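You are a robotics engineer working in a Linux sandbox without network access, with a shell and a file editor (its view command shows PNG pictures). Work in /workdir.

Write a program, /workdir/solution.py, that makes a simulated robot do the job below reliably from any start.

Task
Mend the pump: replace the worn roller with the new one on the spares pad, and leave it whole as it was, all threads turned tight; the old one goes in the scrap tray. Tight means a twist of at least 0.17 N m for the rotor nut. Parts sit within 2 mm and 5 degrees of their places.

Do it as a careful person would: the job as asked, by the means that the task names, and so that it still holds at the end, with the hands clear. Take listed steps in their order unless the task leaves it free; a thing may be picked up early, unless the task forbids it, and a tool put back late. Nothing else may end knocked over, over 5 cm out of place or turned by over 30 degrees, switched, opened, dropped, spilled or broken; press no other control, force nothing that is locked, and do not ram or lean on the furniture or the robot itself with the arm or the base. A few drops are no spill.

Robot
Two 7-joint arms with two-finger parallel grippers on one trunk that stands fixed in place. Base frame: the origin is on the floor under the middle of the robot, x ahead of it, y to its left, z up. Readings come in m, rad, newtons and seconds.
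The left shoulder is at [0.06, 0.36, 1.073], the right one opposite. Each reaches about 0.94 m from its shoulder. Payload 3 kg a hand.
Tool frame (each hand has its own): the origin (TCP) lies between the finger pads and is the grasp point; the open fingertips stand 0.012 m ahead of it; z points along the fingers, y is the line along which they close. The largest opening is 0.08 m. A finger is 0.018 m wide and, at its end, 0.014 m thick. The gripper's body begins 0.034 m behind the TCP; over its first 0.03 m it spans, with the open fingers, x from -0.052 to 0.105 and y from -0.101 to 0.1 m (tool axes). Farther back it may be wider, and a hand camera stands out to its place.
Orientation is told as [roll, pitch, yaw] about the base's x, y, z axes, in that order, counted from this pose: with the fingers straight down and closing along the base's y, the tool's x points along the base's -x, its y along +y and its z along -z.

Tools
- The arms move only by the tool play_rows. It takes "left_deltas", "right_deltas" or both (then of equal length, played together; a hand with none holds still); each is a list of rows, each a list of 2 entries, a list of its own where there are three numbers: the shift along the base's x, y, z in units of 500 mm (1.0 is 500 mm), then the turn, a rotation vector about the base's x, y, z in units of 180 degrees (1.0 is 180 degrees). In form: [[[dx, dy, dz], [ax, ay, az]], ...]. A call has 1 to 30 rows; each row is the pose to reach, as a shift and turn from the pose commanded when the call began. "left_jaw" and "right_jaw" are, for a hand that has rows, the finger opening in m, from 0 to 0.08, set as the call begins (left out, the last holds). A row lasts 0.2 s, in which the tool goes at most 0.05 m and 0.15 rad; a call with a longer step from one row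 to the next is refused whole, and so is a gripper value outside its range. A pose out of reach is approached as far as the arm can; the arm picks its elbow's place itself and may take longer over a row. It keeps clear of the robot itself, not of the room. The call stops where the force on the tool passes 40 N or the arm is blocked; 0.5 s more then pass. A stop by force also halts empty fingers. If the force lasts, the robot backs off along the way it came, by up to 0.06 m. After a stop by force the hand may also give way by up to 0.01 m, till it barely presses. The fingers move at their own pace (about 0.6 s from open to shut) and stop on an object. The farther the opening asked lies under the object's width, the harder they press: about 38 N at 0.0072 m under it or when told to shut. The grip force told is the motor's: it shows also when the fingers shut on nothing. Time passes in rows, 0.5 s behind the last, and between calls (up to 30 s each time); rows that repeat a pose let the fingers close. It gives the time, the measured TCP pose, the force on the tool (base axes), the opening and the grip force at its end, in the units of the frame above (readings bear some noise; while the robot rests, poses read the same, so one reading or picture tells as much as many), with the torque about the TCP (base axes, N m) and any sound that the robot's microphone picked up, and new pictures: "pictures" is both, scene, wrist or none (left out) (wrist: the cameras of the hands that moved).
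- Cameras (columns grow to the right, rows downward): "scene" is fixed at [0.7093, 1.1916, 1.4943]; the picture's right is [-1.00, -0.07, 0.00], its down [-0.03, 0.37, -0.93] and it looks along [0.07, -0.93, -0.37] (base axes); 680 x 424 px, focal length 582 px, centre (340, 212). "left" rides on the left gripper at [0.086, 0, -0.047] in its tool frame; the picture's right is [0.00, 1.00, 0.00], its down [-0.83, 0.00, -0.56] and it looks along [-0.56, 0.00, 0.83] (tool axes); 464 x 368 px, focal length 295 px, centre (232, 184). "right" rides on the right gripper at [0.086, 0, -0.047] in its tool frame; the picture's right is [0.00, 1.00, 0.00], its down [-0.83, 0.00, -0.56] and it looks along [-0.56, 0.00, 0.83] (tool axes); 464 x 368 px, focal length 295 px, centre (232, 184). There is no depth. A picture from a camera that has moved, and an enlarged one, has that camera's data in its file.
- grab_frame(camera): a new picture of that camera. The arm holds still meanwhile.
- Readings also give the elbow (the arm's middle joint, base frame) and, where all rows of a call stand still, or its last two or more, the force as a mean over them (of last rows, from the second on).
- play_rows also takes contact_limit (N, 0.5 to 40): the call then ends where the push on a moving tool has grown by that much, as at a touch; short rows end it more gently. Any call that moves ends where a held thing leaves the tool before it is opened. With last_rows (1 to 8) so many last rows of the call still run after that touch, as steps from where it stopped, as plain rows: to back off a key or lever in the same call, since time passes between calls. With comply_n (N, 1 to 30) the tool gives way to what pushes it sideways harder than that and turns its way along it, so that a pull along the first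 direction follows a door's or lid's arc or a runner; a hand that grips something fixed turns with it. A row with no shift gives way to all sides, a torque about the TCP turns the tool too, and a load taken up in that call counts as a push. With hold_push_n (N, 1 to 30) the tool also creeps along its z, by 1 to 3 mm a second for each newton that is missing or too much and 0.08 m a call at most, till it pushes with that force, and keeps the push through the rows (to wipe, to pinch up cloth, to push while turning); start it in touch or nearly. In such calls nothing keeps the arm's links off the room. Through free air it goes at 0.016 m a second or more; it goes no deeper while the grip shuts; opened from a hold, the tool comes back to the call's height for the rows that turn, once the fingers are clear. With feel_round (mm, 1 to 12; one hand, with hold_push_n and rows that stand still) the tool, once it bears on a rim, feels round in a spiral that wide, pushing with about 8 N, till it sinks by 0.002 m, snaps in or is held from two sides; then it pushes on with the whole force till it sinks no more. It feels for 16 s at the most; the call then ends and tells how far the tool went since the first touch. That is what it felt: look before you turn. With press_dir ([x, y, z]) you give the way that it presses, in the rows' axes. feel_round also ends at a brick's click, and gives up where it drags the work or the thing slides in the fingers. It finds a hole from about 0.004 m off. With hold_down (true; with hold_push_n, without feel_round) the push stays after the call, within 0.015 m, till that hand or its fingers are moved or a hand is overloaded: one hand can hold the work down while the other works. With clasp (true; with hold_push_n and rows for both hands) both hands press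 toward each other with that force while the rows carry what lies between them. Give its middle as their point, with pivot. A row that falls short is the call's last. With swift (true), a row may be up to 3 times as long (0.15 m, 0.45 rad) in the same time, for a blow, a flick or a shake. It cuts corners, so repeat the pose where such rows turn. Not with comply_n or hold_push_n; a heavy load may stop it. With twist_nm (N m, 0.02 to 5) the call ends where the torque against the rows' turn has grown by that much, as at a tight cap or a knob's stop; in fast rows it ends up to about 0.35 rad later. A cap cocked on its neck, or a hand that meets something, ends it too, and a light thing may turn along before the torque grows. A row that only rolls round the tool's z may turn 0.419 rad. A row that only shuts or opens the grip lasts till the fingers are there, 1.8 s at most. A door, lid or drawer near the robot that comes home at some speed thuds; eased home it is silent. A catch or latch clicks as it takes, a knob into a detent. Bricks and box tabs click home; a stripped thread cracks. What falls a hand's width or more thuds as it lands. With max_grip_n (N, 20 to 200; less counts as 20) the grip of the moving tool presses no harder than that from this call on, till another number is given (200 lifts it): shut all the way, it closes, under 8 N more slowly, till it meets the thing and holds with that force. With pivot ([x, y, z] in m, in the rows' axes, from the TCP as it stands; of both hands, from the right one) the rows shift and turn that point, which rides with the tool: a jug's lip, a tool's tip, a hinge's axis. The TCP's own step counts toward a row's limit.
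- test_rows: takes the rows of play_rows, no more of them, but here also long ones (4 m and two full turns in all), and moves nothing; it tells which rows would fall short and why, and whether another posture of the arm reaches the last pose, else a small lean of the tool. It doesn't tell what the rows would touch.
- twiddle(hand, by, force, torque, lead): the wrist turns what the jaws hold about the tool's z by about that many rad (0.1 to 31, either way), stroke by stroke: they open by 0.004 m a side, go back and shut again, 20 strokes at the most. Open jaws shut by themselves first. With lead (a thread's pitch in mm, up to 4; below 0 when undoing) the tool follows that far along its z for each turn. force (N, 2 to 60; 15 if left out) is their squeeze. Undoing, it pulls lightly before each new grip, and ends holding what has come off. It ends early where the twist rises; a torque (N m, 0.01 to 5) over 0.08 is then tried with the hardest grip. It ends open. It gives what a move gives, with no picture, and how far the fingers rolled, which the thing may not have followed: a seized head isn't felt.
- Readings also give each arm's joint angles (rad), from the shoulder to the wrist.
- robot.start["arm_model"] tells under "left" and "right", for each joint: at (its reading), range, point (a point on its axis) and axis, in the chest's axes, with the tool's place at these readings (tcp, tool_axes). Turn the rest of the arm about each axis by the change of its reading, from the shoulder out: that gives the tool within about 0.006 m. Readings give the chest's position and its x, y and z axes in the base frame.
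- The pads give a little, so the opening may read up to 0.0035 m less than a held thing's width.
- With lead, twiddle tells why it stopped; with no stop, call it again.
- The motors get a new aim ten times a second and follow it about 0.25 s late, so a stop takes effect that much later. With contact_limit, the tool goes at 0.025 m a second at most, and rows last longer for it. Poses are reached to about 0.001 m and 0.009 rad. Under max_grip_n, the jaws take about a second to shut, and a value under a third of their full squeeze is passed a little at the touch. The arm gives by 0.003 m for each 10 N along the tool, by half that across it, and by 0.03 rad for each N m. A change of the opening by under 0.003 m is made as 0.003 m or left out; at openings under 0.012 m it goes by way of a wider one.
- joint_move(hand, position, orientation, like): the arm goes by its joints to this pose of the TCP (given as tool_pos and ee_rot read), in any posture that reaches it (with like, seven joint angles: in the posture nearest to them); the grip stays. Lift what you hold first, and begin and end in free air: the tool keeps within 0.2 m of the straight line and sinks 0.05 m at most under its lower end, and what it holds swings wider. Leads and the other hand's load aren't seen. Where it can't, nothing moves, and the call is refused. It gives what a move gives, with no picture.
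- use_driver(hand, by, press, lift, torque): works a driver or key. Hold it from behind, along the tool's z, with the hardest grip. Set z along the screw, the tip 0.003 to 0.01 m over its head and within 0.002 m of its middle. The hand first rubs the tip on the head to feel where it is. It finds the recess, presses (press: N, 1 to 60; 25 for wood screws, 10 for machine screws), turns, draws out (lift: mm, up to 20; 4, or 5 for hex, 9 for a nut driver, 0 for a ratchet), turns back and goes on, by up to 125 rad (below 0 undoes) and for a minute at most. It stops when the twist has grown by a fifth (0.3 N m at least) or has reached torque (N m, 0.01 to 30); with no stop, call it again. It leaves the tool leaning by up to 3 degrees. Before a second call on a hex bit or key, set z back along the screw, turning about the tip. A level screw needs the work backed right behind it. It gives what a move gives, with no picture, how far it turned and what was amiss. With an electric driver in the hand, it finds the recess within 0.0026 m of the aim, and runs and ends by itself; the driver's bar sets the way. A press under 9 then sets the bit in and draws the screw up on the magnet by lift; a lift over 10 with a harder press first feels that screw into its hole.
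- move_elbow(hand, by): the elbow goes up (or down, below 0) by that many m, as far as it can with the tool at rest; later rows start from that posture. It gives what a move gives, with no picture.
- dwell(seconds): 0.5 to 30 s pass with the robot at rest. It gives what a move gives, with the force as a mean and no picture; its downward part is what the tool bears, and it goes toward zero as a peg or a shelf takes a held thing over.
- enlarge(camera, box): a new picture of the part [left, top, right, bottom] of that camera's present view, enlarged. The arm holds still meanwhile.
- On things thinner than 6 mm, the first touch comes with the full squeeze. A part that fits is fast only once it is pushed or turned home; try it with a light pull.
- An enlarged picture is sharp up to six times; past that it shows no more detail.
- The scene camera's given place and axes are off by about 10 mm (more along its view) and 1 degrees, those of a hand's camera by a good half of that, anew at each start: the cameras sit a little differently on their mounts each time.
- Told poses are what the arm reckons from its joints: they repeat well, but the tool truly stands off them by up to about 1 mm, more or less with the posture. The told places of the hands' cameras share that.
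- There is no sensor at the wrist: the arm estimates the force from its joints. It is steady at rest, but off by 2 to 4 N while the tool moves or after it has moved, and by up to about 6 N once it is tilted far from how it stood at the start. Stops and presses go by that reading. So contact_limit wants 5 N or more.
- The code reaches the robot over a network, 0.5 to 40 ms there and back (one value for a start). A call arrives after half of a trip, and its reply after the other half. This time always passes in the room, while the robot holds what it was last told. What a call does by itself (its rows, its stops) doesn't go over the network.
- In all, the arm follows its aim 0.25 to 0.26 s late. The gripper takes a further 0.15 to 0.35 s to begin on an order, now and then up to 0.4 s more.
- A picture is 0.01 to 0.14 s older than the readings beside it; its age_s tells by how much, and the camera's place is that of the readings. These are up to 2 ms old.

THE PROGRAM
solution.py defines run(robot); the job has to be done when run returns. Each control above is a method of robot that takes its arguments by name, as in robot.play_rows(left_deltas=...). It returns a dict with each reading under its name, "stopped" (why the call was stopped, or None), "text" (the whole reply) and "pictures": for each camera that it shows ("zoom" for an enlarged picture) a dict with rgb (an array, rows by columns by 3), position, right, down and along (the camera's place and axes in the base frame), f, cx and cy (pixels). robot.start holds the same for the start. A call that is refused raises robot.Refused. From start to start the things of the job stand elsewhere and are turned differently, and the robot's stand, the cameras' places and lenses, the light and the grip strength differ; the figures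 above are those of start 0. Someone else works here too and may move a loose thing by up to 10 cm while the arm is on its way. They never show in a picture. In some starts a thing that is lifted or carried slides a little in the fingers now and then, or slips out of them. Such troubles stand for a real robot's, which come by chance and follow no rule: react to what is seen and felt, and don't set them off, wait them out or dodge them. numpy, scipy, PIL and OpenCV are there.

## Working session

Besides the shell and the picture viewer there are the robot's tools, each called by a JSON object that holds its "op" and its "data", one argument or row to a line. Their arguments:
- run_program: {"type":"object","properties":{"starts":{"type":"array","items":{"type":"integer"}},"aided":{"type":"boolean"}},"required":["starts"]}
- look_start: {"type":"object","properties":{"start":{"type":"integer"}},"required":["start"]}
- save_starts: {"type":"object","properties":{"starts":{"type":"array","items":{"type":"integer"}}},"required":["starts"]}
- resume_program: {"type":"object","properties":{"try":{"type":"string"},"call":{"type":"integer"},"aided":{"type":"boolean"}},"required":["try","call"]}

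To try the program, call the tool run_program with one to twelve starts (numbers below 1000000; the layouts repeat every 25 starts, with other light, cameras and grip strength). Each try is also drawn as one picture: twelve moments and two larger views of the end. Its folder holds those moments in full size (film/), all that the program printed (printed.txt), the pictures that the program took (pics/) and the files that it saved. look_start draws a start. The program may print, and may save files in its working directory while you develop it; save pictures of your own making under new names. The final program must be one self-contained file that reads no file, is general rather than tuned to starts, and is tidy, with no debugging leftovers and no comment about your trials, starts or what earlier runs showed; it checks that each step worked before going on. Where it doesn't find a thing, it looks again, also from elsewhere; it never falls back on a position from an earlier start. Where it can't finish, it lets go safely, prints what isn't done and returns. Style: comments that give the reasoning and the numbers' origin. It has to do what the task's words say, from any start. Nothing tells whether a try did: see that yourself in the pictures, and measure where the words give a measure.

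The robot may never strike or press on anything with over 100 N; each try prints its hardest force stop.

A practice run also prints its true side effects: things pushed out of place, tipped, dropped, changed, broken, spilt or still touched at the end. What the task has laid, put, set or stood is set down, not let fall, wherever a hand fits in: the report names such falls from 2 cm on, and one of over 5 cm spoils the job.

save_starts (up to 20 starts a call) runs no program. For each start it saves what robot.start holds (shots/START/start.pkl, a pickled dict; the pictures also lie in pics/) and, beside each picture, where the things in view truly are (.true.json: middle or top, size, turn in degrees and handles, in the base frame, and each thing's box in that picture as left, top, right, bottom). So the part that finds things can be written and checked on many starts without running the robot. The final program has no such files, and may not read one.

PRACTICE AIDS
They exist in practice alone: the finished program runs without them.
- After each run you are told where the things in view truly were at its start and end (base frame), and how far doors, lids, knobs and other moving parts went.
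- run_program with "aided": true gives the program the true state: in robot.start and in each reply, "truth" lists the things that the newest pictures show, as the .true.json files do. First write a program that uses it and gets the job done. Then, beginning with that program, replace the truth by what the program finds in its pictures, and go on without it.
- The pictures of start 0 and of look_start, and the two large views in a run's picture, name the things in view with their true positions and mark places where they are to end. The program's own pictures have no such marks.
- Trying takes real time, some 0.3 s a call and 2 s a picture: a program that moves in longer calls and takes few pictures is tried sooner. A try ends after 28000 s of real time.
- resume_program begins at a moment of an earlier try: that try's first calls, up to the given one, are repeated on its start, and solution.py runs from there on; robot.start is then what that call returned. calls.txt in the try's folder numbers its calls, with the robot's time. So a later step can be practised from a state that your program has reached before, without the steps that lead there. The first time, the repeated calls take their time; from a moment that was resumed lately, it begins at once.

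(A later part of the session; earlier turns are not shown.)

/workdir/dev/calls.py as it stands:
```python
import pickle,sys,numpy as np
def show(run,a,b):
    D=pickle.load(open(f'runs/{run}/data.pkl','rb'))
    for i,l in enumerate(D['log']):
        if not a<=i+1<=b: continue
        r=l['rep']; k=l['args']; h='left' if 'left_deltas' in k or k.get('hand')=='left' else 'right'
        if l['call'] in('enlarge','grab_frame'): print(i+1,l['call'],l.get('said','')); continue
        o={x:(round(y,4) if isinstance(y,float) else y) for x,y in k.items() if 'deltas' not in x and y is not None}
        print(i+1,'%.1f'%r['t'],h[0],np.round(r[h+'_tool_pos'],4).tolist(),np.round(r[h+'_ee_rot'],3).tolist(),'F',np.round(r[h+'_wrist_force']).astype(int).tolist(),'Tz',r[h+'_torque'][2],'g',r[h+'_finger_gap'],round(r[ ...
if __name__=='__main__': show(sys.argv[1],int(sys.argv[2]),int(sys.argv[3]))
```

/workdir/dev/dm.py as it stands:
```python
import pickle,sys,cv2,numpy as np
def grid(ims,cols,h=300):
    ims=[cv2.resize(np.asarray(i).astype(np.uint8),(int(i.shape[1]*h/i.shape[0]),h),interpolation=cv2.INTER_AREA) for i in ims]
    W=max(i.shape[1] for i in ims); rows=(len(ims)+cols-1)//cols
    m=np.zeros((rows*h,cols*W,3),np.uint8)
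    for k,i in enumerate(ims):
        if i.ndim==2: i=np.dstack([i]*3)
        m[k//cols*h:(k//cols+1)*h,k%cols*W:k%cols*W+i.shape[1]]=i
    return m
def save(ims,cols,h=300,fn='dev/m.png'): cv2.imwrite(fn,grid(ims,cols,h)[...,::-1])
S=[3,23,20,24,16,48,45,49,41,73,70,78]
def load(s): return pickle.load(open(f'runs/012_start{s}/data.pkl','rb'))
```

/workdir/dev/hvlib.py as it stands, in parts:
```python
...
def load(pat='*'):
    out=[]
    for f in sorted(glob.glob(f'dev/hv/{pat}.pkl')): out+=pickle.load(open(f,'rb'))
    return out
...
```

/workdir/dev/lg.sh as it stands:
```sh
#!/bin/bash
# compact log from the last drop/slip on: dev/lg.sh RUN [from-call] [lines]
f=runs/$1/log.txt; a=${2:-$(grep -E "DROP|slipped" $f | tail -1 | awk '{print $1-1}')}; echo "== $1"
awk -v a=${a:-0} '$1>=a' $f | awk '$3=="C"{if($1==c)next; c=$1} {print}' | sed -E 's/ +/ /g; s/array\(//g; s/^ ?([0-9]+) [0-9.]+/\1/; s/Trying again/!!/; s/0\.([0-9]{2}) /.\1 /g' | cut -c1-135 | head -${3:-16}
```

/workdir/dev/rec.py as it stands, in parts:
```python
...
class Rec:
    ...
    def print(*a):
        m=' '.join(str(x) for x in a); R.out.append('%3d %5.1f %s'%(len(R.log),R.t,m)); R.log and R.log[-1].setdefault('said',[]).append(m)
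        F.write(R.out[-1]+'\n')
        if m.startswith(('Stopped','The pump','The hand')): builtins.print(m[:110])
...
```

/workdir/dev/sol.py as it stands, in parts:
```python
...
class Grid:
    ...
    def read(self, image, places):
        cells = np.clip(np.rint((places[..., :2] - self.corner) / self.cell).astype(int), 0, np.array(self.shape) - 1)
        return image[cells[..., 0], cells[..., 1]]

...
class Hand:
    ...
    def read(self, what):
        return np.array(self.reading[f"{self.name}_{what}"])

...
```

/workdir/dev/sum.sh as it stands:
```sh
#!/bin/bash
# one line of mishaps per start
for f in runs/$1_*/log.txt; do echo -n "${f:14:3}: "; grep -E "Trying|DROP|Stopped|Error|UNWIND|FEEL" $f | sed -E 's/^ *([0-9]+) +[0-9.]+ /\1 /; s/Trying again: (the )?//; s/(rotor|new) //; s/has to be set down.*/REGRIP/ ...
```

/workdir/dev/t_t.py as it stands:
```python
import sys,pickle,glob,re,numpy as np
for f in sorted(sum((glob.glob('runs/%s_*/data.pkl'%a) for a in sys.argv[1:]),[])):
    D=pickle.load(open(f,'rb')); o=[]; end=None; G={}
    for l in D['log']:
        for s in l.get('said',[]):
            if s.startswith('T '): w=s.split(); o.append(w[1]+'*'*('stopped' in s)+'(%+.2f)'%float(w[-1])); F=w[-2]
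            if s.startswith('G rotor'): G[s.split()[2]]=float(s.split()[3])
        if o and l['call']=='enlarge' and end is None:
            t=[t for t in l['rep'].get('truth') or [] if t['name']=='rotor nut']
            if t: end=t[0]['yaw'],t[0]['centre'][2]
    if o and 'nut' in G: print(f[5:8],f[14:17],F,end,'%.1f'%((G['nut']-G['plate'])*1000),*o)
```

{"op": "run_program", "data": {
  "starts": [230,231,232,233,234,236,237,238,239,240,241,242],
  "aided": true
}}

```text
start 230: the program ran to its end; ended at 728 s after 432 calls; force stops 0; side effects: none; picture: runs/043_start230/film.png
truly, at the start (base frame, m): roller middle [0.767, 0.144, 0.947], turned -90.0 degrees; roller middle [0.767, 0.096, 0.947], turned -90.0 degrees; roller middle [0.673, 0.226, 0.884], turned 121.0 degrees; rotor plate middle [0.746, 0.12, 0.969], turned -90.0 degrees; rotor nut middle [0.753, 0.12, 0.984], turned -90.0 degrees; pump guard middle [0.753, 0.12, 0.972], turned -90.0 degrees; worn roller middle [0.725, 0.12, 0.947], turned -90.0 degrees; scrap top [0.718, -0.08, 0.874], turned -90.0 degrees; scrap tray middle [0.718, -0.08, 0.882], turned -90.0 degrees; spares pad middle [0.708, 0.3, 0.871], turned -90.0 degrees
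truly, at the end (base frame, m): roller middle [0.767, 0.096, 0.947], turned -90.0 degrees; roller middle [0.725, 0.12, 0.947], turned -168.0 degrees; rotor plate middle [0.746, 0.12, 0.969], turned -90.0 degrees; rotor nut middle [0.753, 0.12, 0.984], turned 157.0 degrees; pump guard middle [0.753, 0.12, 0.972], turned -90.0 degrees; worn roller middle [0.719, -0.08, 0.888], turned -90.0 degrees; scrap top [0.718, -0.08, 0.874], turned -90.0 degrees
truly, parts that move: left lab cupboard door turns from 0 (shut) to 108 (open) degrees: 0 at the start, 0 to 0 on the way, 0 at the end; right lab cupboard door turns from 0 (shut) to 108 (open) degrees: 0 at the start, 0 to 0 on the way, 0 at the end
The pump is mended.

start 231: the program ran to its end; ended at 654 s after 382 calls; force stops 0; side effects: none; picture: runs/043_start231/film.png
truly, at the start (base frame, m): roller middle [0.767, 0.144, 0.947], turned -90.0 degrees; roller middle [0.767, 0.096, 0.947], turned -90.0 degrees; roller middle [0.665, 0.224, 0.884], turned 156.0 degrees; rotor plate middle [0.746, 0.12, 0.969], turned -90.0 degrees; rotor nut middle [0.753, 0.12, 0.984], turned -90.0 degrees; pump guard middle [0.753, 0.12, 0.972], turned -90.0 degrees; worn roller middle [0.725, 0.12, 0.947], turned -90.0 degrees; scrap top [0.718, -0.08, 0.874], turned -90.0 degrees; spares pad middle [0.708, 0.3, 0.871], turned -90.0 degrees; scrap tray middle [0.718, -0.08, 0.882], turned -90.0 degrees; peristaltic pump middle [0.745, 0.12, 0.93], turned -90.0 degrees
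truly, at the end (base frame, m): roller middle [0.766, 0.144, 0.947], turned -90.0 degrees; roller middle [0.766, 0.096, 0.947], turned -90.0 degrees; roller middle [0.725, 0.12, 0.947], turned -156.0 degrees; rotor plate middle [0.745, 0.12, 0.969], turned -90.0 degrees; rotor nut middle [0.753, 0.12, 0.984], turned 106.0 degrees; pump guard middle [0.753, 0.12, 0.972], turned -90.0 degrees; worn roller middle [0.72, -0.08, 0.888], turned -90.0 degrees; scrap top [0.719, -0.08, 0.874], turned -90.0 degrees
truly, parts that move: left lab cupboard door turns from 0 (shut) to 108 (open) degrees: 0 at the start, 0 to 0 on the way, 0 at the end; right lab cupboard door turns from 0 (shut) to 108 (open) degrees: 0 at the start, 0 to 0 on the way, 0 at the end
The pump is mended.

start 232: the program ran to its end; ended at 624 s after 373 calls; force stops 0; side effects: none; picture: runs/043_start232/film.png
truly, at the start (base frame, m): roller middle [0.717, -0.006, 0.947], turned -90.0 degrees; roller middle [0.717, -0.054, 0.947], turned -90.0 degrees; roller middle [0.587, 0.105, 0.884], turned 175.0 degrees; rotor plate middle [0.696, -0.03, 0.969], turned -90.0 degrees; rotor nut middle [0.703, -0.03, 0.984], turned -90.0 degrees; pump guard middle [0.703, -0.03, 0.972], turned -90.0 degrees; worn roller middle [0.675, -0.03, 0.947], turned -90.0 degrees; scrap top [0.668, -0.23, 0.874], turned -90.0 degrees; spares pad middle [0.658, 0.15, 0.871], turned -90.0 degrees; peristaltic pump middle [0.695, -0.03, 0.93], turned -90.0 degrees; scrap tray middle [0.668, -0.23, 0.882], turned -90.0 degrees
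truly, at the end (base frame, m): roller middle [0.717, -0.006, 0.947], turned -90.0 degrees; roller middle [0.675, -0.03, 0.947], turned 174.0 degrees; rotor plate middle [0.696, -0.03, 0.969], turned -90.0 degrees; rotor nut middle [0.703, -0.03, 0.984], turned -169.0 degrees; pump guard middle [0.703, -0.03, 0.972], turned -90.0 degrees; worn roller middle [0.669, -0.23, 0.888], turned -110.0 degrees; scrap top [0.668, -0.23, 0.874], turned -90.0 degrees
truly, parts that move: left lab cupboard door turns from 0 (shut) to 108 (open) degrees: 0 at the start, 0 to 0 on the way, 0 at the end; right lab cupboard door turns from 0 (shut) to 108 (open) degrees: 0 at the start, 0 to 0 on the way, 0 at the end
The pump is mended.

start 233: the program ran to its end; ended at 620 s after 365 calls; force stops 0; side effects: none; picture: runs/043_start233/film.png
truly, at the start (base frame, m): roller middle [0.717, -0.056, 0.947], turned -90.0 degrees; roller middle [0.717, -0.104, 0.947], turned -90.0 degrees; roller middle [0.584, -0.061, 0.884], turned -66.0 degrees; rotor plate middle [0.696, -0.08, 0.969], turned -90.0 degrees; rotor nut middle [0.703, -0.08, 0.984], turned -90.0 degrees; pump guard middle [0.703, -0.08, 0.972], turned -90.0 degrees; worn roller middle [0.675, -0.08, 0.947], turned -90.0 degrees; scrap top [0.668, -0.28, 0.874], turned -90.0 degrees; scrap tray middle [0.668, -0.28, 0.882], turned -90.0 degrees
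truly, at the end (base frame, m): roller middle [0.717, -0.056, 0.947], turned -90.0 degrees; roller middle [0.717, -0.104, 0.947], turned -90.0 degrees; roller middle [0.675, -0.08, 0.947], turned -68.0 degrees; rotor plate middle [0.696, -0.08, 0.969], turned -91.0 degrees; rotor nut middle [0.703, -0.08, 0.984], turned 149.0 degrees; pump guard middle [0.703, -0.08, 0.972], turned -90.0 degrees; worn roller middle [0.67, -0.28, 0.888], turned -90.0 degrees; scrap top [0.668, -0.28, 0.874], turned -90.0 degrees; scrap tray middle [0.668, -0.28, 0.882], turned -90.0 degrees
truly, parts that move: left lab cupboard door turns from 0 (shut) to 108 (open) degrees: 0 at the start, 0 to 0 on the way, 0 at the end; right lab cupboard door turns from 0 (shut) to 108 (open) degrees: 0 at the start, 0 to 0 on the way, 0 at the end
The pump is mended.

start 234: the program ran to its end; ended at 652 s after 378 calls; force stops 0; side effects: none; picture: runs/043_start234/film.png
truly, at the start (base frame, m): roller middle [0.717, 0.094, 0.947], turned -90.0 degrees; roller middle [0.717, 0.046, 0.947], turned -90.0 degrees; roller middle [0.715, 0.347, 0.884], turned -115.0 degrees; rotor plate middle [0.696, 0.07, 0.969], turned -90.0 degrees; rotor nut middle [0.703, 0.07, 0.984], turned -90.0 degrees; pump guard middle [0.703, 0.07, 0.972], turned -90.0 degrees; worn roller middle [0.675, 0.07, 0.947], turned -90.0 degrees; scrap top [0.668, -0.13, 0.874], turned -90.0 degrees; scrap tray middle [0.668, -0.13, 0.882], turned -90.0 degrees
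truly, at the end (base frame, m): roller middle [0.717, 0.094, 0.947], turned -90.0 degrees; roller middle [0.717, 0.046, 0.947], turned -90.0 degrees; roller middle [0.675, 0.07, 0.947], turned -45.0 degrees; rotor plate middle [0.696, 0.07, 0.969], turned -90.0 degrees; rotor nut middle [0.703, 0.07, 0.984], turned 161.0 degrees; pump guard middle [0.703, 0.07, 0.972], turned -90.0 degrees; worn roller middle [0.668, -0.131, 0.888], turned -90.0 degrees; scrap top [0.668, -0.13, 0.874], turned -90.0 degrees
truly, parts that move: left lab cupboard door turns from 0 (shut) to 108 (open) degrees: 0 at the start, 0 to 0 on the way, 0 at the end; right lab cupboard door turns from 0 (shut) to 108 (open) degrees: 0 at the start, 0 to 0 on the way, 0 at the end
The pump is mended.

start 236: the program ran to its end; ended at 699 s after 399 calls; force stops 0; side effects: none; picture: runs/043_start236/film.png
truly, at the start (base frame, m): roller middle [0.767, -0.006, 0.947], turned -90.0 degrees; roller middle [0.767, -0.054, 0.947], turned -90.0 degrees; roller middle [0.696, 0.078, 0.884], turned 15.0 degrees; rotor plate middle [0.746, -0.03, 0.969], turned -90.0 degrees; rotor nut middle [0.753, -0.03, 0.984], turned -90.0 degrees; pump guard middle [0.753, -0.03, 0.972], turned -90.0 degrees; worn roller middle [0.725, -0.03, 0.947], turned -90.0 degrees; scrap top [0.718, -0.23, 0.874], turned -90.0 degrees; spares pad middle [0.708, 0.15, 0.871], turned -90.0 degrees
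truly, at the end (base frame, m): roller middle [0.767, -0.006, 0.947], turned -90.0 degrees; roller middle [0.767, -0.054, 0.947], turned -90.0 degrees; roller middle [0.725, -0.03, 0.947], turned 75.0 degrees; rotor plate middle [0.746, -0.03, 0.969], turned -90.0 degrees; rotor nut middle [0.753, -0.03, 0.984], turned 150.0 degrees; pump guard middle [0.753, -0.03, 0.972], turned -90.0 degrees; worn roller middle [0.72, -0.23, 0.888], turned -110.0 degrees; scrap top [0.719, -0.23, 0.874], turned -90.0 degrees
truly, parts that move: right lab cupboard door turns from 0 (shut) to 108 (open) degrees: 0 at the start, 0 to 0 on the way, 0 at the end; left lab cupboard door turns from 0 (shut) to 108 (open) degrees: 0 at the start, 0 to 0 on the way, 0 at the end
The pump is mended.

start 237: the program ran to its end; ended at 617 s after 365 calls; force stops 0; side effects: none; picture: runs/043_start237/film.png
truly, at the start (base frame, m): roller middle [0.717, -0.056, 0.947], turned -90.0 degrees; roller middle [0.717, -0.104, 0.947], turned -90.0 degrees; roller middle [0.722, 0.083, 0.884], turned -35.0 degrees; rotor plate middle [0.696, -0.08, 0.969], turned -90.0 degrees; rotor nut middle [0.703, -0.08, 0.984], turned -90.0 degrees; pump guard middle [0.703, -0.08, 0.972], turned -90.0 degrees; worn roller middle [0.675, -0.08, 0.947], turned -90.0 degrees; scrap top [0.668, -0.28, 0.874], turned -90.0 degrees; spares pad middle [0.658, 0.1, 0.871], turned -90.0 degrees; scrap tray middle [0.668, -0.28, 0.882], turned -90.0 degrees
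truly, at the end (base frame, m): roller middle [0.717, -0.056, 0.947], turned -90.0 degrees; roller middle [0.717, -0.104, 0.947], turned -90.0 degrees; roller middle [0.675, -0.08, 0.947], turned -75.0 degrees; rotor plate middle [0.696, -0.08, 0.969], turned -90.0 degrees; rotor nut middle [0.703, -0.08, 0.984], turned 151.0 degrees; pump guard middle [0.703, -0.08, 0.972], turned -90.0 degrees; worn roller middle [0.672, -0.28, 0.888], turned -71.0 degrees; scrap top [0.669, -0.28, 0.874], turned -90.0 degrees; scrap tray middle [0.669, -0.28, 0.882], turned -90.0 degrees
truly, parts that move: left lab cupboard door turns from 0 (shut) to 108 (open) degrees: 0 at the start, 0 to 0 on the way, 0 at the end; right lab cupboard door turns from 0 (shut) to 108 (open) degrees: 0 at the start, 0 to 0 on the way, 0 at the end
The pump is mended.

start 238: the program ran to its end; ended at 703 s after 423 calls; force stops 0; side effects: none; picture: runs/043_start238/film.png
truly, at the start (base frame, m): roller middle [0.717, -0.056, 0.947], turned -90.0 degrees; roller middle [0.717, -0.104, 0.947], turned -90.0 degrees; roller middle [0.745, 0.088, 0.884], turned -171.0 degrees; rotor plate middle [0.696, -0.08, 0.969], turned -90.0 degrees; rotor nut middle [0.703, -0.08, 0.984], turned -90.0 degrees; pump guard middle [0.703, -0.08, 0.972], turned -90.0 degrees; worn roller middle [0.675, -0.08, 0.947], turned -90.0 degrees; scrap top [0.668, -0.28, 0.874], turned -90.0 degrees; scrap tray middle [0.668, -0.28, 0.882], turned -90.0 degrees; spares pad middle [0.658, 0.1, 0.871], turned -90.0 degrees
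truly, at the end (base frame, m): roller middle [0.717, -0.056, 0.947], turned -90.0 degrees; roller middle [0.717, -0.104, 0.947], turned -90.0 degrees; roller middle [0.675, -0.08, 0.947], turned 162.0 degrees; rotor plate middle [0.696, -0.08, 0.969], turned -90.0 degrees; rotor nut middle [0.703, -0.08, 0.984], turned 88.0 degrees; pump guard middle [0.703, -0.08, 0.972], turned -86.0 degrees; worn roller middle [0.668, -0.278, 0.888], turned -90.0 degrees; scrap top [0.669, -0.28, 0.874], turned -90.0 degrees; scrap tray middle [0.669, -0.28, 0.882], turned -90.0 degrees
truly, parts that move: left lab cupboard door turns from 0 (shut) to 108 (open) degrees: 0 at the start, 0 to 0 on the way, 0 at the end; right lab cupboard door turns from 0 (shut) to 108 (open) degrees: 0 at the start, 0 to 0 on the way, 0 at the end
The pump is mended.

start 239: the program ran to its end; ended at 625 s after 366 calls; force stops 0; side effects: none; picture: runs/043_start239/film.png
truly, at the start (base frame, m): roller middle [0.717, 0.144, 0.947], turned -90.0 degrees; roller middle [0.717, 0.096, 0.947], turned -90.0 degrees; roller middle [0.761, 0.404, 0.884], turned -140.0 degrees; rotor plate middle [0.696, 0.12, 0.969], turned -90.0 degrees; rotor nut middle [0.703, 0.12, 0.984], turned -90.0 degrees; pump guard middle [0.703, 0.12, 0.972], turned -90.0 degrees; worn roller middle [0.675, 0.12, 0.947], turned -90.0 degrees; scrap top [0.668, -0.08, 0.874], turned -90.0 degrees; scrap tray middle [0.668, -0.08, 0.882], turned -90.0 degrees; spares pad middle [0.658, 0.3, 0.871], turned -90.0 degrees; peristaltic pump middle [0.695, 0.12, 0.93], turned -90.0 degrees
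truly, at the end (base frame, m): roller middle [0.717, 0.144, 0.947], turned -90.0 degrees; roller middle [0.717, 0.096, 0.947], turned -90.0 degrees; roller middle [0.675, 0.12, 0.947], turned -59.0 degrees; rotor plate middle [0.695, 0.12, 0.969], turned -90.0 degrees; rotor nut middle [0.703, 0.12, 0.984], turned 159.0 degrees; pump guard middle [0.703, 0.12, 0.972], turned -90.0 degrees; worn roller middle [0.671, -0.082, 0.888], turned -90.0 degrees; scrap top [0.668, -0.08, 0.874], turned -90.0 degrees; spares pad middle [0.658, 0.3, 0.871], turned -90.0 degrees
truly, parts that move: left lab cupboard door turns from 0 (shut) to 108 (open) degrees: 0 at the start, 0 to 0 on the way, 0 at the end; right lab cupboard door turns from 0 (shut) to 108 (open) degrees: 0 at the start, 0 to 0 on the way, 0 at the end
The pump is mended.

start 240: the program ran to its end; ended at 641 s after 374 calls; force stops 0; side effects: none; picture: runs/043_start240/film.png
truly, at the start (base frame, m): roller middle [0.717, 0.144, 0.947], turned -90.0 degrees; roller middle [0.717, 0.096, 0.947], turned -90.0 degrees; roller middle [0.613, 0.391, 0.884], turned -53.0 degrees; rotor plate middle [0.696, 0.12, 0.969], turned -90.0 degrees; rotor nut middle [0.703, 0.12, 0.984], turned -90.0 degrees; pump guard middle [0.703, 0.12, 0.972], turned -90.0 degrees; worn roller middle [0.675, 0.12, 0.947], turned -90.0 degrees; scrap top [0.668, -0.08, 0.874], turned -90.0 degrees; scrap tray middle [0.668, -0.08, 0.882], turned -90.0 degrees; peristaltic pump middle [0.695, 0.12, 0.93], turned -90.0 degrees
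truly, at the end (base frame, m): roller middle [0.717, 0.144, 0.947], turned -90.0 degrees; roller middle [0.716, 0.096, 0.947], turned -90.0 degrees; roller middle [0.675, 0.12, 0.947], turned -53.0 degrees; rotor plate middle [0.695, 0.12, 0.969], turned -90.0 degrees; rotor nut middle [0.703, 0.12, 0.984], turned 162.0 degrees; pump guard middle [0.703, 0.12, 0.972], turned -90.0 degrees; worn roller middle [0.669, -0.081, 0.888], turned -90.0 degrees; scrap top [0.668, -0.08, 0.874], turned -90.0 degrees; spares pad middle [0.658, 0.3, 0.871], turned -90.0 degrees
truly, parts that move: left lab cupboard door turns from 0 (shut) to 108 (open) degrees: 0 at the start, 0 to 0 on the way, 0 at the end; right lab cupboard door turns from 0 (shut) to 108 (open) degrees: 0 at the start, 0 to 0 on the way, 0 at the end
The pump is mended.

start 241: the program ran to its end; ended at 642 s after 369 calls; force stops 0; side effects: none; picture: runs/043_start241/film.png
truly, at the start (base frame, m): roller middle [0.717, 0.044, 0.947], turned -90.0 degrees; roller middle [0.717, -0.004, 0.947], turned -90.0 degrees; roller middle [0.825, 0.15, 0.884], turned 96.0 degrees; rotor plate middle [0.696, 0.02, 0.969], turned -90.0 degrees; rotor nut middle [0.703, 0.02, 0.984], turned -90.0 degrees; pump guard middle [0.703, 0.02, 0.972], turned -90.0 degrees; worn roller middle [0.675, 0.02, 0.947], turned -90.0 degrees; scrap top [0.668, -0.18, 0.874], turned -90.0 degrees; spares pad middle [0.658, 0.2, 0.871], turned -90.0 degrees; peristaltic pump middle [0.695, 0.02, 0.93], turned -90.0 degrees; scrap tray middle [0.668, -0.18, 0.882], turned -90.0 degrees
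truly, at the end (base frame, m): roller middle [0.716, 0.044, 0.947], turned -90.0 degrees; roller middle [0.674, 0.02, 0.947], turned 106.0 degrees; rotor plate middle [0.695, 0.02, 0.969], turned -90.0 degrees; rotor nut middle [0.703, 0.02, 0.984], turned 156.0 degrees; pump guard middle [0.703, 0.02, 0.972], turned -89.0 degrees; worn roller middle [0.67, -0.18, 0.888], turned -90.0 degrees; scrap top [0.668, -0.18, 0.874], turned -90.0 degrees
truly, parts that move: left lab cupboard door turns from 0 (shut) to 108 (open) degrees: 0 at the start, 0 to 0 on the way, 0 at the end; right lab cupboard door turns from 0 (shut) to 108 (open) degrees: 0 at the start, 0 to 0 on the way, 0 at the end
The pump is mended.

start 242: the program ran to its end; ended at 640 s after 366 calls; force stops 0; side effects: none; picture: runs/043_start242/film.png
truly, at the start (base frame, m): roller middle [0.717, 0.044, 0.947], turned -90.0 degrees; roller middle [0.717, -0.004, 0.947], turned -90.0 degrees; roller middle [0.737, 0.264, 0.884], turned 170.0 degrees; rotor plate middle [0.696, 0.02, 0.969], turned -90.0 degrees; rotor nut middle [0.703, 0.02, 0.984], turned -90.0 degrees; pump guard middle [0.703, 0.02, 0.972], turned -90.0 degrees; worn roller middle [0.675, 0.02, 0.947], turned -90.0 degrees; scrap top [0.668, -0.18, 0.874], turned -90.0 degrees; spares pad middle [0.658, 0.2, 0.871], turned -90.0 degrees; scrap tray middle [0.668, -0.18, 0.882], turned -90.0 degrees
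truly, at the end (base frame, m): roller middle [0.717, 0.044, 0.947], turned -90.0 degrees; roller middle [0.717, -0.004, 0.947], turned -90.0 degrees; roller middle [0.675, 0.02, 0.947], turned 180.0 degrees; rotor plate middle [0.695, 0.02, 0.969], turned -90.0 degrees; rotor nut middle [0.703, 0.02, 0.984], turned 153.0 degrees; pump guard middle [0.703, 0.02, 0.972], turned -89.0 degrees; worn roller middle [0.67, -0.18, 0.888], turned -90.0 degrees; scrap top [0.668, -0.18, 0.874], turned -90.0 degrees
truly, parts that move: left lab cupboard door turns from 0 (shut) to 108 (open) degrees: 0 at the start, 0 to 0 on the way, 0 at the end; right lab cupboard door turns from 0 (shut) to 108 (open) degrees: 0 at the start, 0 to 0 on the way, 0 at the end
The pump is mended.
```

```bash
cd /workdir; dev/sum.sh 043 | cut -c1-300; python3 dev/t_t.py 043 | cut -c1-200; dev/lg.sh 043_start238 0 200 | grep -i guard | cut -c1-150; python3 dev/calls.py 043_start238 400 423 | cut -c1-170
```

```text
230: 143 plate SLIP;215 roller MOVED;
231: 
232: 
233: 
234: 191 roller REGRIP;217 FEEL stopped in row 8 (left hand): it sank and;
236: 364 guard REGRIP;
237: 
238: 63 guard SLIP;220 roller REGRIP;246 FEEL stopped in row 8 (right hand): it sank an;
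239: 200 FEEL stopped in row 8 (left hand): it sank and;
240: 
241: 
242: 
043 230 f33.9 (157.0, 0.984) 13.9 0.00(-0.06) 0.00*(-0.13) 0.00*(-0.29)
043 231 f35.2 (106.0, 0.984) 14.1 0.00(+0.15) 0.00*(-0.10) 0.00*(-0.01)
043 232 f36.7 (-169.0, 0.984) 14.1 0.00(+0.24) 0.00*(-0.03) 0.00*(-0.10)
043 233 f41.9 (149.0, 0.984) 13.9 0.00(-0.08) 0.00*(-0.17) 0.00*(-0.20)
043 234 f38.6 (161.0, 0.984) 14.1 0.00*(+0.17) 0.00*(+0.06)
043 236 f34.4 (150.0, 0.984) 13.8 0.00(+0.17) 0.00*(+0.03) 0.00*(-0.11)
043 237 f38.0 (151.0, 0.984) 14.0 0.00(-0.09) 0.00*(-0.19) 0.00*(-0.19)
043 238 f34.1 (88.0, 0.984) 14.0 0.00(+0.16) 0.00*(-0.28) 0.00*(-0.08)
043 239 f41.9 (159.0, 0.984) 14.1 0.00(+0.02) 0.00*(+0.14) 0.00*(-0.19)
043 240 f34.4 (162.0, 0.984) 14.0 0.00(+0.24) 0.00*(-0.11) 0.00*(+0.05)
043 241 f39.9 (156.0, 0.984) 14.2 0.00(+0.29) 0.00*(+0.05) 0.00*(+0.09)
043 242 f43.0 (153.0, 0.984) 14.0 0.00(+0.08) 0.00*(-0.12) 0.00*(+0.11)
46 M guard [ 0.7053 -0.0794 .92 ] d[ 7.3 -1.4] yaw 0.000 q0.91
49 G guard 1.0252 None
50 P guard [ 0.767 -0.443 0.968] [0. 0. 0.] cost .37 0.37
52 M guard [ 0.7014 -0.0804 0.9212] d[-4. -0.9] yaw 0.000 q0.86
54 M guard [ 0.703 -0.0794 0.9212] d[1.6 1. ] yaw 0.000 q0.90
56 M guard [ 0.7027 -0.0802 0.9212] d[ 0.5 -0.3] yaw 0.000 q0.85
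63 !!: the guard slipped out of the fingers.
71 C guard [ 0.702 -.08 0.921] 0.67
75 E guard 79:21 ([ 0.702, -0.079, 0.975]), [0., 0., 1.]))
75 P guard [ 0.702 -0.079 1.02 ] [0. 0. 0.] cost .28 0.28
77 M guard [ 0.7026 -0.0799 0.923 ] d[ 0.6 -0.9] yaw 0.000 q0.87
83 P guard [ 0.767 -0.443 0.968] [0. 0. 0.] cost .37 0.37
83 P guard [ 0.767 -0.443 0.968] [0. 0. 0.] cost .00 0.00
397 E guard 70:18 71:17 ([ 0.7667, -0.441 , 0.9232]), [0., 0., 1.]))
397 P guard [ 0.767 -0.441 0.968] [0. 0. 0.] cost .28 0.28
400 M guard [ 0.7681 -0.4424 0.8712] d[ 1.4 -1.4] yaw 0.000 q0.90
414 L guard 1.0 0.8
420 G guard 1.0253 snap
400 enlarge ['M guard [ 0.7681 -0.4424  0.8712] d[ 1.4 -1.4] yaw 0.000 q0.90']
401 660.3 r [0.7683, -0.4432, 0.9912] [0.002, 0.009, 0.0] F [2, 0, 0] Tz 0.09 g 0.038 0 [12]  
402 661.0 r [0.7681, -0.4417, 0.9912] [0.0, -0.003, 0.0] F [-1, -1, -1] Tz 0.02 g 0.038 0 [12]  
403 661.9 r [0.768, -0.4426, 0.991] [0.0, -0.003, 0.0] F [1, -1, 0] Tz 0.08 g 0.038 0 [12]  
404 665.6 r [0.7681, -0.4424, 0.9678] [-0.005, 0.003, 0.0] F [1, 0, -1] Tz 0.04 g 0.038 0 [10]  
405 667.1 r [0.7681, -0.4423, 0.9679] [-0.003, 0.003, 0.0] F [2, 1, -1] Tz -0.03 g 0.0274 34 [0.0]  
406 669.2 r [0.7679, -0.4424, 1.1035] [0.0, -0.002, 0.002] F [0, -1, -4] Tz -0.04 g 0.0274 34 []  
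407 673.6 r [0.7025, -0.0804, 1.1034] [0.0, 0.002, 0.002] F [0, 0, -3] Tz 0.09 g 0.0274 34 []  
408 675.9 r [0.703, -0.0796, 1.0575] [0.0, 0.002, 0.002] F [2, -2, -1] Tz 0.17 g 0.0274 34 [12]  
409 676.6 r [0.7034, -0.0797, 1.0584] [0.0, 0.0, 0.002] F [2, -1, -2] Tz 0.14 g 0.0274 33 [12]  
410 677.3 r [0.7024, -0.0805, 1.0586] [0.002, 0.0, -0.007] F [1, 0, -3] Tz 0.02 g 0.0274 34 [12]  
411 678.0 r [0.7016, -0.0796, 1.0579] [0.0, 0.002, 0.002] F [1, -1, -3] Tz 0.03 g 0.0274 34 [12]  
412 683.7 r [0.7031, -0.0807, 1.0194] [-0.002, 0.0, 0.0] F [-2, -4, 0] Tz 0.11 g 0.0274 34 [7]  
413 685.3 r [0.7028, -0.0805, 1.0192] [-0.002, -0.002, 0.0] F [2, 0, 0] Tz 0.08 g 0.0274 34 [7] nd): the force on the tool changed by as much as  
414 687.4 r [0.7032, -0.0805, 1.019] [-0.002, -0.004, 0.0] F [0, -1, 10] Tz 0.08 g 0.0274 34 [12]  
415 689.8 r [0.7032, -0.0805, 1.019] [-0.002, -0.004, 0.0] F [0, 1, 1] Tz 0.06 g 0.0386 0 [0.038]  
416 690.5 r [0.7034, -0.0807, 1.0486] [0.005, 0.002, 0.002] F [-1, -1, 0] Tz 0.07 g 0.0386 0 []  
417 691.7 r [0.7023, -0.0795, 1.0569] [-0.002, -0.003, 0.002] F [1, -1, -4] Tz -0.1 g 0.0125 0 [0.012]  
418 692.5 r [0.7023, -0.0809, 1.0493] [-0.002, -0.003, 0.0] F [2, -1, 0] Tz -0.08 g 0.0125 0 [12]  
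419 695.6 r [0.7024, -0.0797, 1.0385] [0.006, 0.002, 0.0] F [1, -1, 0] Tz 0.0 g 0.0125 0 [7] and): the force on the tool changed by as much as 
420 697.7 r [0.7027, -0.0798, 1.0373] [0.007, -0.004, 0.0] F [-7, -5, 30] Tz 0.04 g 0.0122 0 [30]  snap
421 698.4 r [0.7028, -0.0798, 1.0374] [0.005, 0.0, 0.0] F [0, -1, 11] Tz 0.05 g 0.0122 0 []  
422 699.1 r [0.7031, -0.0802, 1.063] [-0.012, 0.009, 0.002] F [0, -2, -2] Tz -0.01 g 0.0125 0 []  
423 702.8 r [0.4501, -0.4498, 1.2246] [0.0, -0.004, 0.0] F [-1, -2, -2] Tz -0.05 g 0.0799 0 [0.08]  
```

```bash
cd /workdir; cat > dev/t_g.py <<'E'
import pickle,glob,sys
for f in sorted(glob.glob('runs/0[234]*/log.txt')):
    t=open(f).read()
    if 'mended' not in t or not any(k in t for k in('guard slipped','guard is no longer')): continue
    L=pickle.load(open(f.replace('log.txt','data.pkl'),'rb'))['log']
    y=[x['yaw'] for l in L for x in (l['rep'].get('truth') or []) if x['name']=='pump guard']
    print(f[5:17],y[:1],y[-1:],[s for s in t.split('\n') if 'G guard' in s][-1][-12:])
E
python3 dev/t_g.py
```

```text
024_start135 [-90.0] [-88.0]  1.0249 snap
026_start155 [-90.0] [-82.0]  1.0243 snap
027_start164 [-90.0] [-90.0]  1.0244 snap
027_start179 [-90.0] [-89.0]  1.0255 snap
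027_start180 [-90.0] [-91.0]  1.0242 snap
030_start182 [-90.0] [-83.0]  1.0246 snap
030_start186 [-90.0] [-89.0]  1.0240 snap
030_start190 [-90.0] [-90.0]  1.0238 snap
031_start193 [-90.0] [-90.0]  1.0241 snap
031_start198 [-90.0] [-90.0]  1.0240 snap
032_start205 [-90.0] [-90.0]  1.0244 snap
038_start210 [-90.0] [-89.0]  1.0243 snap
043_start238 [-90.0] [-86.0]  1.0253 snap
```

```bash
cd /workdir; python3 - <<'E'
import sys,pickle; sys.path.insert(0,'dev')
from dm import save
import cv2
D=pickle.load(open('runs/043_start240/data.pkl','rb'))
ims=[(i+1,l['call'],p['rgb']) for i,l in enumerate(D['log']) for p in (l['rep'].get('pictures') or {}).values() if l['call']=='grab_frame']
print([(i,c) for i,c,_ in ims])
a=cv2.imread('runs/043_start240/film.png'); print(a.shape)
import os; print(sorted(os.listdir('runs/043_start240/film')))
E
```

```text
[(4, 'grab_frame'), (7, 'grab_frame'), (11, 'grab_frame'), (14, 'grab_frame'), (16, 'grab_frame'), (18, 'grab_frame'), (20, 'grab_frame'), (22, 'grab_frame'), (26, 'grab_frame'), (29, 'grab_frame'), (33, 'grab_frame'), (36, 'grab_frame'), (38, 'grab_frame'), (40, 'grab_frame'), (42, 'grab_frame'), (44, 'grab_frame'), (149, 'grab_frame'), (151, 'grab_frame'), (155, 'grab_frame'), (170, 'grab_frame'), (172, 'grab_frame')]
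(1000, 1280, 3)
['00_0s.png', '01_30s.png', '02_57s.png', '03_96s.png', '04_127s.png', '05_160s.png', '06_204s.png', '07_261s.png', '08_328s.png', '09_429s.png', '10_535s.png', '11_641s.png']
```

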